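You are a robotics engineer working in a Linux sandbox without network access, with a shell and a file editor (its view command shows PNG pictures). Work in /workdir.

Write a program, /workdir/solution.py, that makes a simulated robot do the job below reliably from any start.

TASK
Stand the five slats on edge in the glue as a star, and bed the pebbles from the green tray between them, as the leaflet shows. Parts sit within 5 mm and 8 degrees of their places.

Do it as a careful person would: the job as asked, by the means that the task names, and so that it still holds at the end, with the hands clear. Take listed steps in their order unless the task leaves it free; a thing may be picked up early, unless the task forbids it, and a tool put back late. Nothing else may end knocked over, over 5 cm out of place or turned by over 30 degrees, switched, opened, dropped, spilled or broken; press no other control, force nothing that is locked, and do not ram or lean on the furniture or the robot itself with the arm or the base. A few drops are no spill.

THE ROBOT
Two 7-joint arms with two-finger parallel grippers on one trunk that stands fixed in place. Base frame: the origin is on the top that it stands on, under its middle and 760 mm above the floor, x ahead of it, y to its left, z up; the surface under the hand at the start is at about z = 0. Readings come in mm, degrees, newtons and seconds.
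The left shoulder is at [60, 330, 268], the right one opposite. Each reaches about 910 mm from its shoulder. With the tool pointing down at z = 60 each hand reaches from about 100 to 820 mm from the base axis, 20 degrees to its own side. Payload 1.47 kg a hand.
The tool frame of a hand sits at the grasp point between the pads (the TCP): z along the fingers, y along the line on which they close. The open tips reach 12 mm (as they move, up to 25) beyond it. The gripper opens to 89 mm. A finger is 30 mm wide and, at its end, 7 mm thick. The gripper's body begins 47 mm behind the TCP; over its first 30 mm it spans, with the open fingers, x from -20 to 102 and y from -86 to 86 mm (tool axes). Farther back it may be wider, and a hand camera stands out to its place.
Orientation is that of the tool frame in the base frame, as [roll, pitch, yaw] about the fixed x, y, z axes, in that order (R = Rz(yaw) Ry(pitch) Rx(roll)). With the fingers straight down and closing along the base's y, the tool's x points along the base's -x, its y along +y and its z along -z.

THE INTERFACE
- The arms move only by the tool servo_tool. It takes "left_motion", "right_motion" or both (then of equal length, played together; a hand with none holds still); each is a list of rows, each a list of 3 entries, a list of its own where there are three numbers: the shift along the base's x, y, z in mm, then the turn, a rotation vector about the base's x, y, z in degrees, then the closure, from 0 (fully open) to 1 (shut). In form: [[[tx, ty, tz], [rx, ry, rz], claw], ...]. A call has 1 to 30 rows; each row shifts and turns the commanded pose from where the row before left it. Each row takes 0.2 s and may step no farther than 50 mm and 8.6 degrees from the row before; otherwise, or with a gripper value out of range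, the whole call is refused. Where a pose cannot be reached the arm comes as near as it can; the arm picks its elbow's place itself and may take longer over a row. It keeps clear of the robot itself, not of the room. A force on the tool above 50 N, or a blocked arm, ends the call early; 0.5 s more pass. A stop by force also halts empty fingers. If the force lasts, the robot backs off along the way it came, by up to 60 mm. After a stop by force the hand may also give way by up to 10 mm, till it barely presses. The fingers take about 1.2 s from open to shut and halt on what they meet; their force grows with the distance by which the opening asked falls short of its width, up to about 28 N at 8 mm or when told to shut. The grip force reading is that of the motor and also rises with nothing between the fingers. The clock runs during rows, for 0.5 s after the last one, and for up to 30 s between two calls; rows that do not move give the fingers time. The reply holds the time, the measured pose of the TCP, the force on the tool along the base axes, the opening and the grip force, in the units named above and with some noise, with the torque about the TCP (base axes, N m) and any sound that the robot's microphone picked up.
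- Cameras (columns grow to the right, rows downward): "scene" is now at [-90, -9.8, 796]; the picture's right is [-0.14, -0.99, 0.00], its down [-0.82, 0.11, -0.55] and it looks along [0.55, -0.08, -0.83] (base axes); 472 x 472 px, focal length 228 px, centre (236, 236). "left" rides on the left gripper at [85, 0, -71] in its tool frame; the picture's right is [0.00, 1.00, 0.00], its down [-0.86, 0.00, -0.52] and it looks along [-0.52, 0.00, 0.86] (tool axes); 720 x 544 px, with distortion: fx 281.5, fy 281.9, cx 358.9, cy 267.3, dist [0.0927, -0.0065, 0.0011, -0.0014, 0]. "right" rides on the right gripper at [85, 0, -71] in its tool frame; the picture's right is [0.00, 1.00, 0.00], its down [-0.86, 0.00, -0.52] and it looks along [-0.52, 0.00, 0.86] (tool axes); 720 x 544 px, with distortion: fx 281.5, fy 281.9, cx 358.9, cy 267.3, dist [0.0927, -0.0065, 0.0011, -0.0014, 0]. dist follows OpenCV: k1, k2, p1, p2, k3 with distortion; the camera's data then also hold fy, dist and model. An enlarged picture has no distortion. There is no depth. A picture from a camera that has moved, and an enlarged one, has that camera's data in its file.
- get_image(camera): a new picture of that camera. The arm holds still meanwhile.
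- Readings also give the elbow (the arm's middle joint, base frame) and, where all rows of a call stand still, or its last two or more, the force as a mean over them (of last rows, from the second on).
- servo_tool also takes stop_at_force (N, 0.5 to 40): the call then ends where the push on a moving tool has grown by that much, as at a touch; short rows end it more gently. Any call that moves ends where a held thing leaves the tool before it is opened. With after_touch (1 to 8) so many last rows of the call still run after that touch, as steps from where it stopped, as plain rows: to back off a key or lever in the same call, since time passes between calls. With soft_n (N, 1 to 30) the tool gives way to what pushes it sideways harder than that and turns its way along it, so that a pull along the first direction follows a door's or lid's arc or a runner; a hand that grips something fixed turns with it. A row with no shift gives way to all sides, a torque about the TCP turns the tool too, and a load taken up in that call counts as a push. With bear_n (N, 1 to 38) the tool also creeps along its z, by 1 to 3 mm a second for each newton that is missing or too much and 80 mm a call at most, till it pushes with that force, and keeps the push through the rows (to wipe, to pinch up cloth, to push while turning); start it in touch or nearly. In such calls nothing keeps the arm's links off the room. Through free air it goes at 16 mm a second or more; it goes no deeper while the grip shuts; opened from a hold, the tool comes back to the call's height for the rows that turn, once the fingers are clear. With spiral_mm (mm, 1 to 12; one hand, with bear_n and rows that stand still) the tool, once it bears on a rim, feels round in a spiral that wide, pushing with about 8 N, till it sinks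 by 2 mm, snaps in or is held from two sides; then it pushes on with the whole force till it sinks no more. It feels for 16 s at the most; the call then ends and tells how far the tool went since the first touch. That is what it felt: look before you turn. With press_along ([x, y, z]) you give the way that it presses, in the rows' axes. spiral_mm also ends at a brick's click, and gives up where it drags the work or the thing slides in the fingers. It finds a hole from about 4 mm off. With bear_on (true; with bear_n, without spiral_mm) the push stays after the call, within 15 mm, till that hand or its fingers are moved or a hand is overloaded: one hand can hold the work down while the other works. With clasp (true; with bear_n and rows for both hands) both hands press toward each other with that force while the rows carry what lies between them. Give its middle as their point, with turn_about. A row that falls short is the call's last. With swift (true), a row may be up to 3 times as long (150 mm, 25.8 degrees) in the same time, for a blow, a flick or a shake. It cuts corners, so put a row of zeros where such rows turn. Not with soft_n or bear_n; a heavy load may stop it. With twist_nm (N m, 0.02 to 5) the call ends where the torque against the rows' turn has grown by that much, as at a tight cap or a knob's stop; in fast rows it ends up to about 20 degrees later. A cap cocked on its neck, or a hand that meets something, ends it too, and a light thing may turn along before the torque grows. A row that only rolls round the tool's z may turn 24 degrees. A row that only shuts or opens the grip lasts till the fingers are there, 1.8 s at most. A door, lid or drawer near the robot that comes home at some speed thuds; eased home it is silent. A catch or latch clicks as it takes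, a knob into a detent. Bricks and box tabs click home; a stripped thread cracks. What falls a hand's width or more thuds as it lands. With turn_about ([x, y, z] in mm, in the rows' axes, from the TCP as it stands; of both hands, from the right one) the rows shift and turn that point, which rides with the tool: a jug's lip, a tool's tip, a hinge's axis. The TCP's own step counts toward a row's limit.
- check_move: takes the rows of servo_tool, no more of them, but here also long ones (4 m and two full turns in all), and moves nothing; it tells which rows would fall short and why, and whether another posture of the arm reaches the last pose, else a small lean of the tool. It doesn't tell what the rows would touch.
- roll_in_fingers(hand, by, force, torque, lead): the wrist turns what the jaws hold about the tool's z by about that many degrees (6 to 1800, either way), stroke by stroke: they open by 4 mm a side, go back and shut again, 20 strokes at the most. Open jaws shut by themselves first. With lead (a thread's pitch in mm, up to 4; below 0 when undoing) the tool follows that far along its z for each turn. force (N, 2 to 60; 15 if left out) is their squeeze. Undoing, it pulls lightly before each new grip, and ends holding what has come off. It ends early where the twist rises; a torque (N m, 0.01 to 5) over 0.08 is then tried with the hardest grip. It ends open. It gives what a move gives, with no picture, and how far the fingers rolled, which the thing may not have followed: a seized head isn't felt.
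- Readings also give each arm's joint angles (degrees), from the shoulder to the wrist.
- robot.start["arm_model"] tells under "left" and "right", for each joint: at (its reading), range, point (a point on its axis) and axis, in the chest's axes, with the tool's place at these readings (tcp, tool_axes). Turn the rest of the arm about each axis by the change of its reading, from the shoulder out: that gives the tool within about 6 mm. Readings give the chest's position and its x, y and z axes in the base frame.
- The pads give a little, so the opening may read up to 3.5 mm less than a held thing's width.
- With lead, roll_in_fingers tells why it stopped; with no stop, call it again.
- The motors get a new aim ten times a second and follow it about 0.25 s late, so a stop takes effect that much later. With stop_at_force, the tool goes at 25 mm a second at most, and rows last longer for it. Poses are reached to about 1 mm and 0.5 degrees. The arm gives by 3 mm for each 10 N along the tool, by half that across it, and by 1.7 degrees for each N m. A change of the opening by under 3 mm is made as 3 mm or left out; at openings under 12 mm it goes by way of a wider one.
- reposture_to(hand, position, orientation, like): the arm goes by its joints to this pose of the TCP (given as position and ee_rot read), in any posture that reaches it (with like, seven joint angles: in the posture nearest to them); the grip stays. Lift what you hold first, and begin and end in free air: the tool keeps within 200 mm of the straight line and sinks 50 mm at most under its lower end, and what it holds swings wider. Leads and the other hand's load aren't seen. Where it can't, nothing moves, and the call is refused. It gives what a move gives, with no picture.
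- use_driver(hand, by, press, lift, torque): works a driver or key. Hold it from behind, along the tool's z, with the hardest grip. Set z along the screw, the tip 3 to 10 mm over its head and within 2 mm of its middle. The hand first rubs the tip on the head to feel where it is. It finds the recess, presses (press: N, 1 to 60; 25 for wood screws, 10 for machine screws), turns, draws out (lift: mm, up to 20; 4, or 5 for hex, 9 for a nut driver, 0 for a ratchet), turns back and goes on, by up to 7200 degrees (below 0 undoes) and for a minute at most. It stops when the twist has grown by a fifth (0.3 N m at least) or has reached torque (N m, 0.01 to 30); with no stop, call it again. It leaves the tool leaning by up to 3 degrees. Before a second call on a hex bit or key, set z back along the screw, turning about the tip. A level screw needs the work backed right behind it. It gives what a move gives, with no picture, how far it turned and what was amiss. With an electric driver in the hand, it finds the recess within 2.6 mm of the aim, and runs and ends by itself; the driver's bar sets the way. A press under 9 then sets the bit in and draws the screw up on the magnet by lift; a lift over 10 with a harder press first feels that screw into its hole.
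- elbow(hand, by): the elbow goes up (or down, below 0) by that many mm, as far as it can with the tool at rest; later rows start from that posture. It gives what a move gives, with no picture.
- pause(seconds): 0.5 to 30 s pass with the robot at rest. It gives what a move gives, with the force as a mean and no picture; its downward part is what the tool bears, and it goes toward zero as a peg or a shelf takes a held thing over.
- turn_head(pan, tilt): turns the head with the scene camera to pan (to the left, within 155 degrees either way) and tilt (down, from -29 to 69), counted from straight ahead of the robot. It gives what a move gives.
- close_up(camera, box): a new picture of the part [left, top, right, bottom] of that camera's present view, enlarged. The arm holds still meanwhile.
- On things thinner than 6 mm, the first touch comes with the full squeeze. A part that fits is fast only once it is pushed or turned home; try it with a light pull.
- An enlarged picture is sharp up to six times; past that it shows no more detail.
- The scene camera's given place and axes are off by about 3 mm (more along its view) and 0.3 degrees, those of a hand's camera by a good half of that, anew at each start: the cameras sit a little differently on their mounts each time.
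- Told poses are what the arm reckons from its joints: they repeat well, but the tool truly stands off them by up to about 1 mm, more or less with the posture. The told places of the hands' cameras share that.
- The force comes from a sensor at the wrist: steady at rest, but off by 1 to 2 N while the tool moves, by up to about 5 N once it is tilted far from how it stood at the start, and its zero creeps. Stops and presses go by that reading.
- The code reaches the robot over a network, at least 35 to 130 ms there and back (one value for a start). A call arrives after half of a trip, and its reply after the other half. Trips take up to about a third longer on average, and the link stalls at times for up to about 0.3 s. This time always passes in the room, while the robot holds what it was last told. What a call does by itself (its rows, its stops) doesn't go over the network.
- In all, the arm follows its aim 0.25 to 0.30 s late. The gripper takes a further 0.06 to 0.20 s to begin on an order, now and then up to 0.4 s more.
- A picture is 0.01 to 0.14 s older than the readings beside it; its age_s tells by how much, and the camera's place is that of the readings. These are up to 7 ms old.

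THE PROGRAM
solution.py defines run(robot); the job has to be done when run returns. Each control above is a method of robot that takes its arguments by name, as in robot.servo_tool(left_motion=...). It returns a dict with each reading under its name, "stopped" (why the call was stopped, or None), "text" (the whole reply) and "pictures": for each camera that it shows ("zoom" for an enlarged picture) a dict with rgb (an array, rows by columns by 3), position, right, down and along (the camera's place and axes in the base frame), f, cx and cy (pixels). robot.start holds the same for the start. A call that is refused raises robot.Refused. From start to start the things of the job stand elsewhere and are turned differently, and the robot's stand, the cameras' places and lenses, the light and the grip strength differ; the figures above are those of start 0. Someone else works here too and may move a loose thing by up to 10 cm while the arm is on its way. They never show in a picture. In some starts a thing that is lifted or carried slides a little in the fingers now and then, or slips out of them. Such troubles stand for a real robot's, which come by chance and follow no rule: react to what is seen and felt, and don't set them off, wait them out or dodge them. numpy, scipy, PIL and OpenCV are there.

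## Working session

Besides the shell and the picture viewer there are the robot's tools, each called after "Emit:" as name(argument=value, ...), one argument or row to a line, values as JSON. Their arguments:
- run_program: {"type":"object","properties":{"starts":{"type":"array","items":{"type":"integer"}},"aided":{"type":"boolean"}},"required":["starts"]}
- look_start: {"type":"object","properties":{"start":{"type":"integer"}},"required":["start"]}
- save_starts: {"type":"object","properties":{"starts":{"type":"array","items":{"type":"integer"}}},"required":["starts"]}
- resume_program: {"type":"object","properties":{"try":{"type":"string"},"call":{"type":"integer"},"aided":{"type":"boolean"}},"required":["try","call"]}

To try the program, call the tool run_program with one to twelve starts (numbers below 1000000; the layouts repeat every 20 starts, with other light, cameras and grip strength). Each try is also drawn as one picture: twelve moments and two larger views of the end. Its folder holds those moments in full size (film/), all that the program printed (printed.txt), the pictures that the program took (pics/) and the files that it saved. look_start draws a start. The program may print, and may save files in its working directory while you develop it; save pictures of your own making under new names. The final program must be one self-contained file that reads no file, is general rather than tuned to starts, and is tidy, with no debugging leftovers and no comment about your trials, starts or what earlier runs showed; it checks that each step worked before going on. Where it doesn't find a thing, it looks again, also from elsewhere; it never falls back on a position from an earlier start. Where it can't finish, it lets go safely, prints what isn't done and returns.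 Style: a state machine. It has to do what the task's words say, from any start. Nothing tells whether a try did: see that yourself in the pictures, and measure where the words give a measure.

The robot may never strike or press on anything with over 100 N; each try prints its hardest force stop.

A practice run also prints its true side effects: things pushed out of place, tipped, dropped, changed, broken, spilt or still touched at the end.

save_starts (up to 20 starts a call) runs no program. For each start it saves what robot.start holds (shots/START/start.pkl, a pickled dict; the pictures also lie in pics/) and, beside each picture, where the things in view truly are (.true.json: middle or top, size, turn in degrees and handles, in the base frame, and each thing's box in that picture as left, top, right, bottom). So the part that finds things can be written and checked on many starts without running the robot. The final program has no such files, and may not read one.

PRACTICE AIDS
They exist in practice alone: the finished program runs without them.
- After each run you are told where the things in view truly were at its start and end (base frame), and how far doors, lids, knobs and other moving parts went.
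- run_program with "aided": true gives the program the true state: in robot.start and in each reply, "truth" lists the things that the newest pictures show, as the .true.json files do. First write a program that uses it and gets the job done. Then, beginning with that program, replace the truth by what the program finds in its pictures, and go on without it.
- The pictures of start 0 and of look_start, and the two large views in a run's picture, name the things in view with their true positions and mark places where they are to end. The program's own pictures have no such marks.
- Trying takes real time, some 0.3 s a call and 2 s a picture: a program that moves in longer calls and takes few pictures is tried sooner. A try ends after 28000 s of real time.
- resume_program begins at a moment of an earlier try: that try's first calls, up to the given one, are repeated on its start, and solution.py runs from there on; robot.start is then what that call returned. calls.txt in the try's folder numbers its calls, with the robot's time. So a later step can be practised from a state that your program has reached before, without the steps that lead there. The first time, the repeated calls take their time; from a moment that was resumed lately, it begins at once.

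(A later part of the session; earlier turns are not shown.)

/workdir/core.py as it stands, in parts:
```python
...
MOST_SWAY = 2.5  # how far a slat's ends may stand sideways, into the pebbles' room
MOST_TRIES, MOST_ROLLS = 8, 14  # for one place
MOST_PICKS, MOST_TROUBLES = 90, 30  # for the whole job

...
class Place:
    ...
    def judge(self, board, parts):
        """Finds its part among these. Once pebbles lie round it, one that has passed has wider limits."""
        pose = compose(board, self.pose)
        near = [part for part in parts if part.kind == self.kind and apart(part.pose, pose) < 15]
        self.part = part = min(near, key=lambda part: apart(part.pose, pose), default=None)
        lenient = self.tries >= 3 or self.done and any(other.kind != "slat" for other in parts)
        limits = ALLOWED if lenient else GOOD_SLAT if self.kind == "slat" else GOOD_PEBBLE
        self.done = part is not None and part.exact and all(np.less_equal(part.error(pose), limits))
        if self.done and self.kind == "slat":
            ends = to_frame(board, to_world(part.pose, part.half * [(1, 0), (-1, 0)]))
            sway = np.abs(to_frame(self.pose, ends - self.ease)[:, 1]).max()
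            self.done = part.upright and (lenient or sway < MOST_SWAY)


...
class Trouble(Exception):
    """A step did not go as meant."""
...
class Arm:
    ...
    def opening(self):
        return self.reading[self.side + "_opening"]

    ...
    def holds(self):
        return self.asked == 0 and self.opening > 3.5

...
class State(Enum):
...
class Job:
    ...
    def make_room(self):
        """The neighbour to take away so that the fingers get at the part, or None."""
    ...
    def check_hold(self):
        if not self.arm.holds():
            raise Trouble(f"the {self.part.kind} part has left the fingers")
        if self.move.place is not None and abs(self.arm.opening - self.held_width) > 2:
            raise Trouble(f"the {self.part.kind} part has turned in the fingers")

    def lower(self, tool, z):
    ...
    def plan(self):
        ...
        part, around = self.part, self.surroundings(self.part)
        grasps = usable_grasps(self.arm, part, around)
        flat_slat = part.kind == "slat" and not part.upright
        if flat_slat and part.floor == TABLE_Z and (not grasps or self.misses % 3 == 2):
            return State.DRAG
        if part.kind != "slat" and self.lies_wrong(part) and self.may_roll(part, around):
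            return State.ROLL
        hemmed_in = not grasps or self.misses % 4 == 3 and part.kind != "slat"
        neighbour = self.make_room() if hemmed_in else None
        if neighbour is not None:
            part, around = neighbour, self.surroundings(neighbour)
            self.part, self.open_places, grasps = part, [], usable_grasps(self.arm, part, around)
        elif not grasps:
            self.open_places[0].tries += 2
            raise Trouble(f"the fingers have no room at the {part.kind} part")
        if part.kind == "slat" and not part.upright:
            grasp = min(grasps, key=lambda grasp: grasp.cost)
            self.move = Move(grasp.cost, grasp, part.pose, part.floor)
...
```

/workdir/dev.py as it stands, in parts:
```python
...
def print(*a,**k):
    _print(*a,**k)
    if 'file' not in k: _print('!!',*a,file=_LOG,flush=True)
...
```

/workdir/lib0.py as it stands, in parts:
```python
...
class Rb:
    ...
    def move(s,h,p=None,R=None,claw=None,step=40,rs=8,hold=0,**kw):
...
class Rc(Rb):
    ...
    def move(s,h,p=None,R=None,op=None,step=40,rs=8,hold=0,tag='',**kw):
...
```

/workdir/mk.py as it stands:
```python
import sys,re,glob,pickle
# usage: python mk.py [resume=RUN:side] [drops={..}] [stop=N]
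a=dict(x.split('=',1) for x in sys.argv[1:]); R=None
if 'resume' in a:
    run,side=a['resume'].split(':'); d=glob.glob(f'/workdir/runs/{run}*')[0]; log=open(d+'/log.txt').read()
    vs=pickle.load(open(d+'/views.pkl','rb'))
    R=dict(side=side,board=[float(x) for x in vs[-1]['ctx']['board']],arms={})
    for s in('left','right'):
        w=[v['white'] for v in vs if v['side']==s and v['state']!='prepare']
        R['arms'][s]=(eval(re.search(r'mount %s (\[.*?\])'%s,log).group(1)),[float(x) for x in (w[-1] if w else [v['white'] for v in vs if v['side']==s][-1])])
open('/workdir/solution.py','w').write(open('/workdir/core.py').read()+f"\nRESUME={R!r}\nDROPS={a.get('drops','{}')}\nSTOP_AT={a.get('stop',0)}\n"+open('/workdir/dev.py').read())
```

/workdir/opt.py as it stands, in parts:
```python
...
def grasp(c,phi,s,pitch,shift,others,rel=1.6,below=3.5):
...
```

```bash
cd /workdir; cat > an19.py <<'E'
import re,glob,sys,numpy as np
rows=[]
for d in sorted(glob.glob('runs/041_*')+glob.glob('runs/048_*')+glob.glob('runs/049_*')+glob.glob('runs/05*')):
    try: L=open(d+'/log.txt').read().split('\n')
    except: continue
    cur=None; nsl=0
    for l in L:
        m=re.search(r'plan \(.*?\) (\w+) grasp (\[.*?\]) w ([\d.]+) [\d.]+ ([\d.]+) cost ([\d.]+) to (\[.*?\]|ASIDE) shift (\[.*?\]) room (\S+)',l)
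        if m:
            cur=None
            if m[1]=='slat' and m[6]=='ASIDE': nsl+=1
            if m[6]!='ASIDE': cur=dict(run=d[14:],kind=m[1],g=eval(m[2]),w=float(m[3]),gap=float(m[4]),cost=float(m[5]),to=eval(m[6]),shift=eval(m[7]),room=float(m[8]),op=[])
        if cur is None: continue
        m=re.search(r' (pick|carry) \(.*op ([\d.]+)',l)
        if m: cur['op'].append(float(m[2]))
        m=re.search(r'sink to.*op ([\d.]+)',l)
        if m and len(cur['op'])>=2: cur['op']=cur['op'][:2]+[float(m[1])]
        m=re.search(r'^\s+(\w+) (\[.*?\]) err (\[.*?\])',l)
        if m and eval(m[2])==cur['to']: cur['err']=eval(m[3]); rows.append(cur); cur=None
    print(d[14:],nsl,end='; ')
print()
K=sys.argv[1]
for r in sorted((r for r in rows if r['kind']==K),key=lambda r:(r['to'],r['g'][2]%180,r['g'][0])):
    if len(sys.argv)>2 and abs(r['err'][2])<float(sys.argv[2]): continue
    print(r['run'],r['to'][:2],r['g'],r['w'],r['op'],'room',r['room'],'sh',r['shift'],'err',r['err'])
E
python an19.py black
```

```text
110 0; 111 0; 112 0; 113 0; 114 0; 115 0; 116 0; 117 0; 118 0; 119 0; 120 0; 121 0; 209 0; 322 0; 332 1; 346 1; 354 2; 356 0; 384 1; 399 0; 
115 [-20.3, -42.6] [16.0, 0.4, 180.0] 20.9 [20.1, 20.1, 20.1] room 0.6 sh [-2.2, 0.0] err [-2.3, -0.4, 0.2]
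322 [-20.3, -42.6] [17.0, 0.4, 180.0] 20.8 [19.6, 19.6, 19.6] room -0.6 sh [-3.1, 0.1] err [-3.8, -1.4, 0.5]
332 [-20.3, -42.6] [14.3, -4.7, 340.0] 21.3 [20.7, 19.9, 19.9] room 0.7 sh [1.0, -1.9] err [-0.4, -0.9, -5.8]
110 [-20.3, -42.6] [15.6, -3.6, 345.0] 21.0 [19.9, 19.9, 19.9] room 0.5 sh [1.1, -1.9] err [0.2, -2.3, -1.7]
356 [-20.3, -42.6] [15.6, -3.6, 345.0] 21.0 [20.0, 20.0, 20.0] room 0.8 sh [-0.1, -2.2] err [0.7, -1.9, 1.2]
117 [-20.3, -42.6] [16.6, -3.8, 525.0] 20.7 [20.4, 20.4, 20.4] room 0.5 sh [0.5, -1.0] err [-0.7, -1.2, 0.4]
119 [-20.3, -42.6] [16.6, -3.8, 345.0] 20.7 [19.9, 19.9, 19.9] room 0.6 sh [-0.1, -2.2] err [0.1, -2.2, 0.2]
209 [-20.3, -42.6] [15.9, -2.2, 530.0] 21.0 [19.5, 19.5, 19.5] room 0.8 sh [-1.9, -1.0] err [-0.5, -0.3, 0.1]
114 [-20.3, -42.6] [16.8, -2.4, 350.0] 20.7 [19.6, 19.6, 19.6] room 0.5 sh [-1.9, -1.1] err [-2.9, -0.4, 0.0]
120 [-20.3, -42.6] [16.8, -2.4, 350.0] 20.7 [19.5, 19.5, 19.5] room 0.5 sh [-1.0, -0.5] err [-1.8, 0.0, -0.4]
112 [-20.3, -42.6] [16.0, -0.9, 535.0] 20.9 [20.1, 20.1, 20.1] room 0.8 sh [-1.9, -1.1] err [-2.2, -1.7, -0.5]
113 [-20.3, -42.6] [16.0, -0.9, 355.0] 20.9 [19.5, 19.5, 19.5] room 0.9 sh [-2.2, 0.1] err [-1.4, 0.9, -0.3]
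116 [-20.3, -42.6] [16.0, -0.9, 535.0] 20.9 [19.6, 19.6, 19.6] room 0.5 sh [-2.2, 0.1] err [-2.7, -1.2, 0.2]
118 [-20.3, -42.6] [16.0, -0.9, 355.0] 20.9 [20.0, 20.0, 20.0] room 0.9 sh [-1.1, 0.0] err [-1.4, -0.6, 0.3]
120 [-20.3, -42.6] [16.0, -0.9, 535.0] 20.9 [19.8, 19.8, 19.8] room 0.5 sh [-1.9, -1.1] err [-2.2, -3.1, 0.9]
346 [-20.3, -42.6] [16.0, -0.9, 355.0] 20.9 [19.1, 19.1, 19.1] room 0.6 sh [-1.0, -0.5] err [0.9, 1.9, 0.3]
354 [-20.3, -42.6] [16.0, -0.9, 355.0] 20.9 [20.0, 20.0, 20.0] room 0.9 sh [-1.9, -1.1] err [-2.3, -1.6, 0.2]
384 [-20.3, -42.6] [16.0, -0.9, 535.0] 20.9 [19.6, 19.6, 19.6] room 0.4 sh [-1.9, -1.0] err [-1.4, -1.3, -2.0]
111 [-20.3, -42.6] [17.0, -1.0, 535.0] 20.8 [19.5, 19.5, 19.5] room 0.7 sh [-2.2, 0.1] err [-2.3, -1.6, 0.0]
121 [-20.3, -42.6] [17.0, -1.0, 355.0] 20.8 [19.5, 19.5, 19.5] room -0.0 sh [-2.2, 0.0] err [-1.9, -0.5, -0.2]
332 [-20.3, -42.6] [17.0, -1.0, 355.0] 20.8 [18.8, 18.8, 18.8] room 0.9 sh [-1.1, 0.0] err [-1.9, 1.2, -2.2]
399 [-20.3, -42.6] [17.0, -1.0, 355.0] 20.8 [19.6, 19.2, 19.2] room 0.5 sh [-3.1, 0.1] err [-3.1, 1.2, -3.2]
110 [-20.3, 42.6] [-16.8, -2.8, 190.0] 19.8 [19.1, 19.1, 19.1] room 0.9 sh [-0.5, 1.0] err [-0.7, 1.2, 0.1]
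111 [-20.3, 42.6] [-16.8, -2.8, 190.0] 19.8 [18.9, 18.9, 18.9] room 0.6 sh [-0.5, 1.0] err [-0.3, 0.7, 0.6]
112 [-20.3, 42.6] [-16.8, -2.8, 190.0] 19.8 [19.2, 19.2, 19.2] room 1.0 sh [0.0, 1.1] err [-0.3, 2.0, 0.2]
113 [-20.3, 42.6] [-16.8, -2.8, 190.0] 19.8 [19.1, 19.1, 19.1] room 0.6 sh [0.0, 1.1] err [-0.1, 1.5, 0.0]
114 [-20.3, 42.6] [-16.8, -2.8, 190.0] 19.8 [18.8, 18.8, 18.8] room 0.7 sh [-0.5, 1.0] err [-1.0, 0.8, 0.6]
115 [-20.3, 42.6] [-16.8, -2.8, 190.0] 19.8 [18.8, 18.8, 18.8] room 1.3 sh [-0.5, 1.0] err [-0.4, 1.2, -0.1]
116 [-20.3, 42.6] [-16.8, -2.8, 190.0] 19.8 [19.2, 19.2, 19.2] room 0.1 sh [-1.9, 1.2] err [-1.9, 1.0, -0.2]
117 [-20.3, 42.6] [-16.8, -2.8, 190.0] 19.8 [18.5, 18.5, 18.5] room 0.8 sh [-0.5, 1.0] err [-0.4, 0.7, 1.9]
118 [-20.3, 42.6] [-16.8, -2.8, 190.0] 19.8 [19.7, 19.7, 19.7] room 0.7 sh [0.0, 1.1] err [0.1, 2.4, -0.4]
119 [-20.3, 42.6] [-16.8, -2.8, 190.0] 19.8 [19.2, 19.2, 19.2] room 0.5 sh [-0.5, 1.0] err [-0.2, 1.4, 0.6]
120 [-20.3, 42.6] [-16.8, -2.8, 190.0] 19.8 [19.2, 19.2, 19.2] room 0.9 sh [-0.5, 1.0] err [-0.3, 0.7, 1.3]
121 [-20.3, 42.6] [-16.8, -2.8, 190.0] 19.8 [19.2, 19.2, 19.2] room 1.1 sh [-0.5, 1.0] err [-0.2, 1.1, 2.5]
209 [-20.3, 42.6] [-16.8, -2.8, 190.0] 19.8 [19.5, 19.5, 19.5] room 0.7 sh [-0.5, 1.0] err [0.1, 1.9, -0.1]
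322 [-20.3, 42.6] [-16.8, -2.8, 190.0] 19.8 [19.2, 19.2, 19.2] room 1.0 sh [0.0, 1.1] err [0.3, 1.3, 0.1]
332 [-20.3, 42.6] [-16.8, -2.8, 190.0] 19.8 [18.5, 18.5, 18.5] room 0.9 sh [-0.5, 1.0] err [-0.6, 0.6, 1.8]
346 [-20.3, 42.6] [-16.8, -2.8, 190.0] 19.8 [19.6, 19.6, 19.6] room 0.9 sh [-0.5, 1.0] err [-0.0, 2.1, -1.0]
354 [-20.3, 42.6] [-16.8, -2.8, 190.0] 19.8 [19.3, 18.0, 18.0] room 1.0 sh [-0.5, 1.0] err [0.5, -0.1, 6.1]
354 [-20.3, 42.6] [-16.8, -2.8, 190.0] 19.8 [18.7, 18.7, 18.7] room 0.9 sh [0.0, 0.0] err [0.7, -1.0, 3.0]
356 [-20.3, 42.6] [-16.8, -2.8, 190.0] 19.8 [19.2, 19.2, 19.2] room 0.6 sh [-0.9, 0.6] err [0.2, 0.8, 0.3]
384 [-20.3, 42.6] [-16.8, -2.8, 190.0] 19.8 [19.2, 18.4, 18.4] room 0.8 sh [0.0, 1.1] err [-0.1, 0.2, 6.2]
384 [-20.3, 42.6] [-16.8, -2.8, 190.0] 19.8 [18.0, 18.0, 18.0] room 0.6 sh [0.0, 1.1] err [1.0, 0.7, 3.8]
399 [-20.3, 42.6] [-16.8, -2.8, 190.0] 19.8 [19.2, 19.2, 18.9] room 0.5 sh [0.6, 0.9] err [1.1, 1.5, 1.1]
209 [20.3, -42.6] [15.9, 1.7, 5.0] 20.9 [19.5, 19.5, 19.5] room 0.9 sh [1.9, -1.1] err [1.9, -0.5, 0.0]
399 [20.3, -42.6] [15.9, 1.7, 5.0] 20.9 [20.0, 20.0, 20.0] room 0.8 sh [1.9, -1.1] err [1.3, -1.4, 0.0]
113 [20.3, -42.6] [16.9, 1.8, 5.0] 20.9 [19.1, 19.1, 19.1] room 0.0 sh [0.9, -0.6] err [1.3, -0.5, -0.2]
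114 [20.3, -42.6] [16.9, 1.8, 5.0] 20.9 [19.6, 19.6, 19.6] room 0.6 sh [0.9, -0.6] err [0.3, -0.5, -0.3]
116 [20.3, -42.6] [16.9, 1.8, 5.0] 20.9 [19.6, 19.6, 19.6] room 0.5 sh [1.1, -0.0] err [1.0, 0.1, -0.0]
117 [20.3, -42.6] [16.9, 1.8, 5.0] 20.9 [19.6, 19.6, 19.6] room 0.6 sh [1.1, -0.0] err [1.0, -0.1, 0.6]
121 [20.3, -42.6] [16.9, 1.8, 5.0] 20.9 [19.5, 19.5, 19.5] room 0.9 sh [1.9, -1.1] err [0.9, -0.8, -0.2]
332 [20.3, -42.6] [16.9, 1.8, 5.0] 20.9 [19.9, 19.9, 19.9] room 0.8 sh [1.1, -0.0] err [0.6, -1.2, 0.5]
356 [20.3, -42.6] [16.9, 1.8, 5.0] 20.9 [19.5, 19.5, 19.5] room 1.0 sh [1.1, -0.0] err [1.3, 0.2, -0.2]
110 [20.3, -42.6] [16.7, 3.1, 10.0] 20.9 [19.9, 19.9, 19.9] room 0.3 sh [0.9, -0.6] err [0.6, -1.6, 0.3]
111 [20.3, -42.6] [16.7, 3.1, 10.0] 20.9 [19.9, 19.9, 19.9] room 0.4 sh [0.5, -1.0] err [0.4, -1.8, -0.3]
112 [20.3, -42.6] [16.7, 3.1, 10.0] 20.9 [19.2, 19.2, 19.2] room 0.4 sh [0.9, -0.6] err [0.6, 0.5, 2.2]
119 [20.3, -42.6] [16.7, 3.1, 10.0] 20.9 [19.7, 19.7, 19.7] room 0.8 sh [0.9, -0.6] err [0.3, 0.1, 3.2]
120 [20.3, -42.6] [16.7, 3.1, 10.0] 20.9 [19.5, 19.5, 19.5] room 0.4 sh [0.9, -0.6] err [0.1, -1.6, 1.3]
322 [20.3, -42.6] [16.7, 3.1, 10.0] 20.9 [19.9, 19.2, 19.2] room 0.5 sh [1.1, -0.0] err [0.5, 1.4, 12.2]
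346 [20.3, -42.6] [16.7, 3.1, 10.0] 20.9 [19.1, 19.1, 19.1] room 0.3 sh [0.9, -0.6] err [1.0, 0.4, 3.0]
354 [20.3, -42.6] [16.7, 3.1, 190.0] 20.9 [19.6, 19.6, 19.6] room 0.3 sh [0.9, -0.6] err [0.5, 0.1, 4.2]
384 [20.3, -42.6] [16.7, 3.1, 10.0] 20.9 [20.0, 20.0, 20.0] room 0.7 sh [0.9, -0.6] err [0.6, -1.8, -0.0]
115 [20.3, -42.6] [16.4, 4.3, 195.0] 21.0 [20.1, 20.1, 20.1] room 1.0 sh [-1.1, -1.9] err [-1.6, -1.7, 2.6]
118 [20.3, -42.6] [16.4, 4.3, 15.0] 21.0 [20.0, 20.0, 20.0] room 0.8 sh [-0.0, -2.2] err [-0.3, -2.2, 0.4]
346 [20.3, -42.6] [16.4, 4.3, 15.0] 21.0 [18.4, 18.4, 18.4] room -0.3 sh [-0.0, -1.1] err [-1.6, 2.2, 7.0]
322 [20.3, -42.6] [17.0, -1.0, 355.0] 20.8 [19.6, 19.6, 19.6] room 0.4 sh [1.1, -1.9] err [0.8, -2.6, 0.0]
209 [20.3, 42.6] [-16.0, 0.3, 180.0] 20.4 [19.2, 19.2, 19.2] room 0.0 sh [1.9, 1.1] err [2.9, -0.7, -0.5]
346 [20.3, 42.6] [-16.0, 0.3, 180.0] 20.4 [19.6, 19.6, 19.6] room 0.2 sh [1.9, 1.0] err [2.9, -0.1, -0.7]
114 [20.3, 42.6] [-15.0, 0.4, 180.0] 20.8 [20.0, 20.0, 20.0] room 0.0 sh [1.9, 1.1] err [2.3, 1.5, 0.5]
322 [20.3, 42.6] [-15.0, 0.4, 180.0] 20.8 [19.9, 19.9, 19.9] room 0.0 sh [1.9, 1.1] err [1.3, 1.3, 0.2]
119 [20.3, 42.6] [-15.4, 4.5, 345.0] 21.1 [19.9, 19.9, 19.9] room 0.1 sh [0.1, 3.1] err [0.5, 4.3, 0.1]
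119 [20.3, 42.6] [-15.4, 4.5, 345.0] 21.1 [19.7, 19.7, 19.7] room 0.1 sh [0.1, 3.1] err [0.1, 2.6, 0.3]
354 [20.3, 42.6] [-15.4, 4.5, 345.0] 21.1 [20.0, 20.0, 20.0] room -0.4 sh [0.1, 3.1] err [1.5, 3.6, -0.1]
354 [20.3, 42.6] [-15.4, 4.5, 345.0] 21.1 [20.0, 20.0, 20.0] room 0.3 sh [0.1, 3.1] err [0.4, 3.4, -0.6]
115 [20.3, 42.6] [-14.7, 3.1, 170.0] 21.0 [20.1, 20.1, 19.5] room -0.1 sh [1.1, 1.9] err [2.1, 2.3, -0.0]
110 [20.3, 42.6] [-14.9, 1.8, 175.0] 20.9 [19.9, 19.9, 19.9] room -0.2 sh [1.9, 1.1] err [1.9, 1.3, 0.6]
111 [20.3, 42.6] [-14.9, 1.8, 175.0] 20.9 [19.9, 19.9, 19.9] room -0.3 sh [1.9, 1.1] err [1.5, -0.2, 0.3]
112 [20.3, 42.6] [-14.9, 1.8, 175.0] 20.9 [20.1, 20.1, 20.1] room 0.7 sh [2.7, 1.5] err [3.4, 1.9, 1.2]
112 [20.3, 42.6] [-14.9, 1.8, 175.0] 20.9 [20.1, 20.1, 20.1] room 0.9 sh [1.9, 1.1] err [2.7, 1.4, -0.0]
113 [20.3, 42.6] [-14.9, 1.8, 175.0] 20.9 [20.1, 19.5, 19.5] room -0.0 sh [1.9, 1.1] err [2.7, -0.2, 1.2]
116 [20.3, 42.6] [-14.9, 1.8, 175.0] 20.9 [20.0, 20.0, 20.0] room 0.1 sh [1.0, 0.5] err [1.1, 0.7, 0.6]
117 [20.3, 42.6] [-14.9, 1.8, 175.0] 20.9 [19.9, 19.9, 19.9] room -0.3 sh [1.0, 0.5] err [0.9, 1.2, 0.1]
118 [20.3, 42.6] [-14.9, 1.8, 175.0] 20.9 [20.0, 20.0, 20.0] room -0.2 sh [1.9, 1.1] err [1.7, 1.4, 0.5]
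120 [20.3, 42.6] [-14.9, 1.8, 175.0] 20.9 [19.8, 19.8, 19.8] room 0.2 sh [1.9, 1.1] err [1.7, 0.9, 0.1]
209 [20.3, 42.6] [-14.9, 1.8, 175.0] 20.9 [20.3, 20.3, 20.3] room -0.5 sh [1.9, 1.0] err [3.3, 1.9, 0.4]
332 [20.3, 42.6] [-14.9, 1.8, 175.0] 20.9 [18.8, 18.8, 18.8] room -0.4 sh [1.0, 0.5] err [-0.6, -0.5, -5.4]
332 [20.3, 42.6] [-14.9, 1.8, 175.0] 20.9 [19.9, 19.9, 19.9] room 0.4 sh [0.6, 0.9] err [-0.6, 1.3, 1.1]
346 [20.3, 42.6] [-14.9, 1.8, 355.0] 20.9 [20.0, 20.0, 20.0] room -0.1 sh [2.7, 1.5] err [4.1, 3.8, 0.7]
346 [20.3, 42.6] [-14.9, 1.8, 355.0] 20.9 [19.6, 19.6, 19.6] room 0.1 sh [2.7, 1.5] err [3.7, 2.5, 0.8]
356 [20.3, 42.6] [-14.9, 1.8, 175.0] 20.9 [20.0, 20.0, 20.0] room 0.2 sh [0.6, 0.9] err [1.4, 1.0, -0.1]
384 [20.3, 42.6] [-14.9, 1.8, 175.0] 20.9 [20.0, 20.0, 20.0] room -0.0 sh [1.9, 1.0] err [2.0, 0.6, 1.1]
399 [20.3, 42.6] [-14.9, 1.8, 175.0] 20.9 [20.0, 20.0, 20.0] room 0.0 sh [2.2, -0.1] err [2.3, 0.4, 0.9]
121 [20.3, 42.6] [-13.9, 1.7, 175.0] 21.0 [20.0, 20.0, 20.0] room 0.0 sh [1.9, 1.1] err [1.8, 0.6, 0.0]
```

```bash
cd /workdir; cat >> an19.py <<'E'
if len(sys.argv)>3:
    for k in ('red','tan','black','grey','slat'):
        R=[r for r in rows if r['kind']==k and len(r['op'])>=2]
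        d=np.array([r['w']-r['op'][0] for r in R]); s=np.array([r['op'][0]-r['op'][1] for r in R]); e=np.array([r['err'][2] for r in R])
        print(k,len(R),'short',np.percentile(d,[0,10,50,90,97,100]).round(1),'drop',np.sort(s)[-8:].round(1),np.sort(s)[:3].round(1))
        print('   ',[(r['run'],round(a,1),round(b,1),c) for r,a,b,c in zip(R,d.tolist(),s.tolist(),e.tolist()) if a>1.85 or abs(b)>0.45 or abs(c)>4])
E
python an19.py black 99 x; for d in runs/040_* runs/042_*; do echo -n "${d:14}:$(wc -l < $d/calls.txt) "; done; echo; tail -5 runs/042_start208/calls.txt | cut -c1-200
```

```text
110 0; 111 0; 112 0; 113 0; 114 0; 115 0; 116 0; 117 0; 118 0; 119 0; 120 0; 121 0; 209 0; 322 0; 332 1; 346 1; 354 2; 356 0; 384 1; 399 0; 
red 40 short [-0.1  0.2  0.5  0.8  1.   1.7] drop [0.  0.  0.  0.  0.  0.  0.  0.8] [0. 0. 0.]
    [('322', 0.7, 0.8, 0.1)]
tan 83 short [0.2 0.7 0.9 1.5 2.  2.3] drop [0.  0.  0.  0.5 0.5 0.6 1.1 1.6] [0. 0. 0.]
    [('111', 2.0, 0.0, 0.3), ('112', 1.8, 0.0, 4.2), ('118', 2.0, 0.0, 4.1), ('119', 1.6, 0.0, 4.4), ('119', 2.3, 0.0, 1.8), ('322', 1.1, 1.6, 1.5), ('346', 2.1, 0.0, 6.9), ('346', 1.4, 0.5, 0.9), ('354', 0.7, 0.6, -10.6), ('354', 1.7, 0.0, 4.3), ('356', 0.4, 0.5, -0.2), ('384', 1.7, 0.0, 4.6), ('399', 1.0, 1.1, 13.0)]
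black 93 short [0.1 0.6 1.  1.4 1.8 2.6] drop [0.  0.  0.4 0.6 0.7 0.8 0.8 1.3] [0. 0. 0.]
    [('113', 0.8, 0.6, 1.2), ('322', 1.0, 0.7, 12.2), ('332', 0.6, 0.8, -5.8), ('332', 2.0, 0.0, -2.2), ('332', 2.1, 0.0, -5.4), ('346', 2.6, 0.0, 7.0), ('354', 1.3, 0.0, 4.2), ('354', 0.5, 1.3, 6.1), ('384', 0.6, 0.8, 6.2)]
grey 84 short [0.  0.3 0.5 0.9 1.  1.1] drop [0.  0.  0.  0.  0.2 0.7 0.8 1.2] [0. 0. 0.]
    [('119', 0.2, 0.7, 5.8), ('354', 0.9, 0.0, 4.5), ('354', 0.9, 0.0, -5.9), ('384', 0.4, 1.2, 11.6), ('384', 0.5, 0.8, -16.5)]
slat 110 short [-0.2 -0.1  0.   0.1  0.1  0.1] drop [0. 0. 0. 0. 0. 0. 0. 0.] [0. 0. 0.]
    []
100:695 101:660 102:655 103:663 104:665 105:696 106:778 107:626 108:646 109:647 202:676 203:634 205:622 206:610 207:673 208:665 209:678 211:652 212:618 215:644 218:625 220:615 
661 1382.1 s servo_tool
662 1382.2 s close_up
663 1384.5 s servo_tool
664 1384.6 s close_up
665 1388.3 s servo_tool
```

```bash
cd /workdir; python - <<'E'
s=open('core.py').read()
s=s.replace('''MOST_TRIES, MOST_ROLLS = 8, 14  # for one place
''','''STRICT_TRIES, MOST_TRIES, MOST_ROLLS = 3, 8, 14  # for one place
''')
s=s.replace("lenient = self.tries >= 3 or","lenient = self.tries >= STRICT_TRIES or")
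s=s.replace('''        if not self.arm.holds():
            raise Trouble(f"the {self.part.kind} part has left the fingers")
        if self.move.place is not None and abs(self.arm.opening - self.held_width) > 2:
            raise Trouble(f"the {self.part.kind} part has turned in the fingers")
''','''        """A pebble that slides or turns between the pads changes their opening."""
        if not self.arm.holds():
            raise Trouble(f"the {self.part.kind} part has left the fingers")
        place, change = self.move.place, abs(self.arm.opening - self.held_width)
        slid = change > 0.55 or self.move.grasp.width - self.arm.opening > 1.95
        if place is not None and (change > 2 or slid and place.tries < STRICT_TRIES - 1):
            place.tries += 1
            raise Trouble(f"the {self.part.kind} part has shifted in the fingers")
''')
s=s.replace('''        neighbour = self.make_room() if hemmed_in else None
''','''        own = next((place for place in self.places if place.part is part), None)
        if hemmed_in and own is not None and own.tries < STRICT_TRIES:
            own.tries = STRICT_TRIES  # it is judged by the wider limits before a neighbour is taken out for it
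            return State.REVIEW
        neighbour = self.make_room() if hemmed_in else None
''')
open('core.py','w').write(s)
E
diff core.py tmp/core_043.py; awk 'length>120' core.py
```

```text
47c47
< STRICT_TRIES, MOST_TRIES, MOST_ROLLS = 3, 8, 14  # for one place
---
> MOST_TRIES, MOST_ROLLS = 8, 14  # for one place
211c211
<         lenient = self.tries >= STRICT_TRIES or self.done and any(other.kind != "slat" for other in parts)
---
>         lenient = self.tries >= 3 or self.done and any(other.kind != "slat" for other in parts)
1240d1239
<         """A pebble that slides or turns between the pads changes their opening."""
1243,1247c1242,1243
<         place, change = self.move.place, abs(self.arm.opening - self.held_width)
<         slid = change > 0.55 or self.move.grasp.width - self.arm.opening > 1.95
<         if place is not None and (change > 2 or slid and place.tries < STRICT_TRIES - 1):
<             place.tries += 1
<             raise Trouble(f"the {self.part.kind} part has shifted in the fingers")
---
>         if self.move.place is not None and abs(self.arm.opening - self.held_width) > 2:
>             raise Trouble(f"the {self.part.kind} part has turned in the fingers")
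1321,1324d1316
<         own = next((place for place in self.places if place.part is part), None)
<         if hemmed_in and own is not None and own.tries < STRICT_TRIES:
<             own.tries = STRICT_TRIES  # it is judged by the wider limits before a neighbour is taken out for it
<             return State.REVIEW
```

View /workdir/runs/042_start208/film.png

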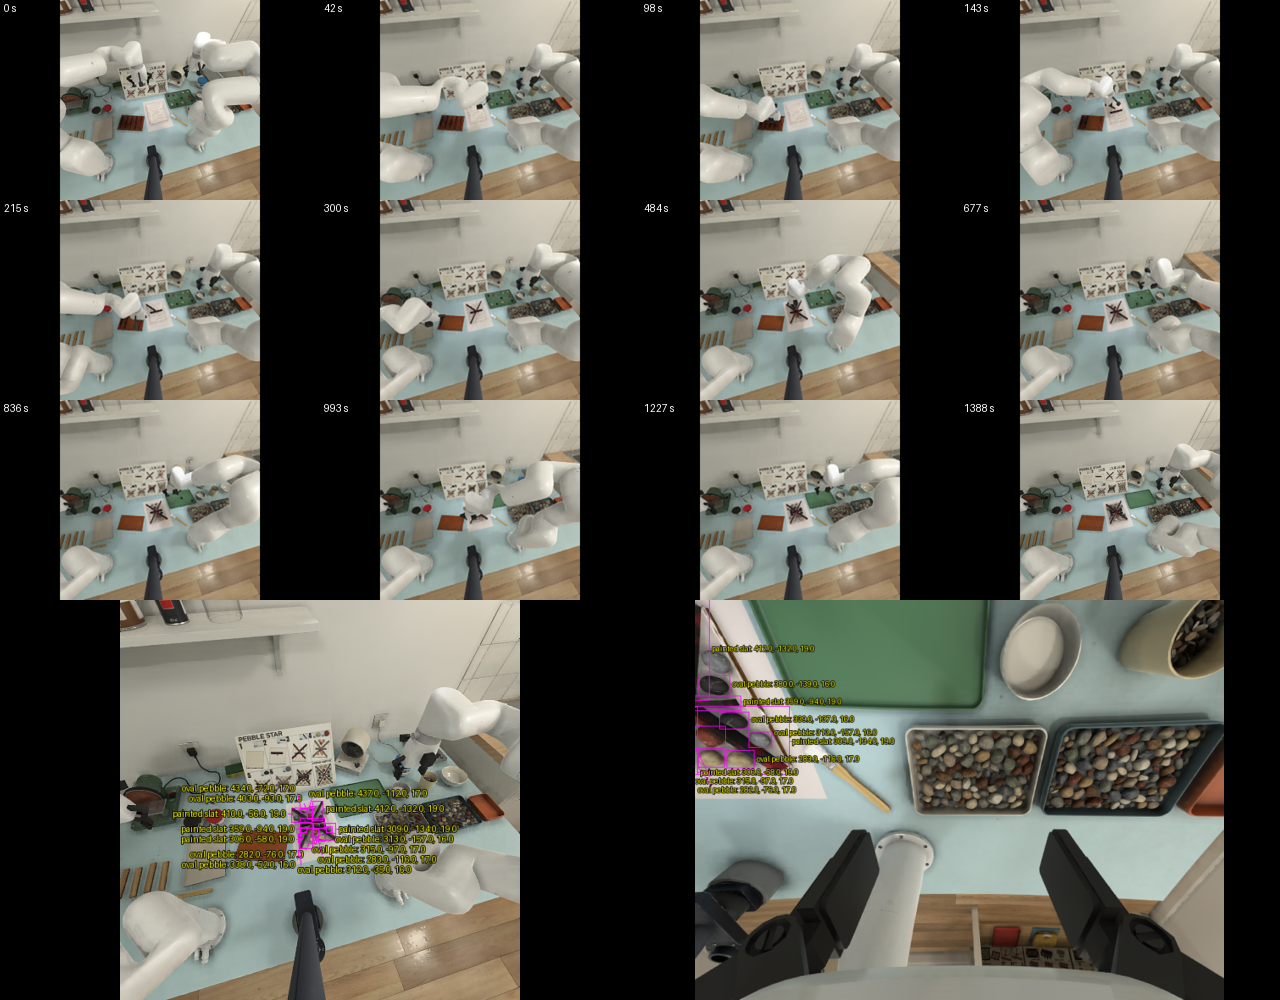

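```bash
cd /workdir; sed -i 's/^MOST_PICKS, MOST_TROUBLES = 90, 30/MOST_PICKS, MOST_TROUBLES = 90, 45/' core.py; cp core.py tmp/core_049.py; python mk.py
```

```text
(no output)
```

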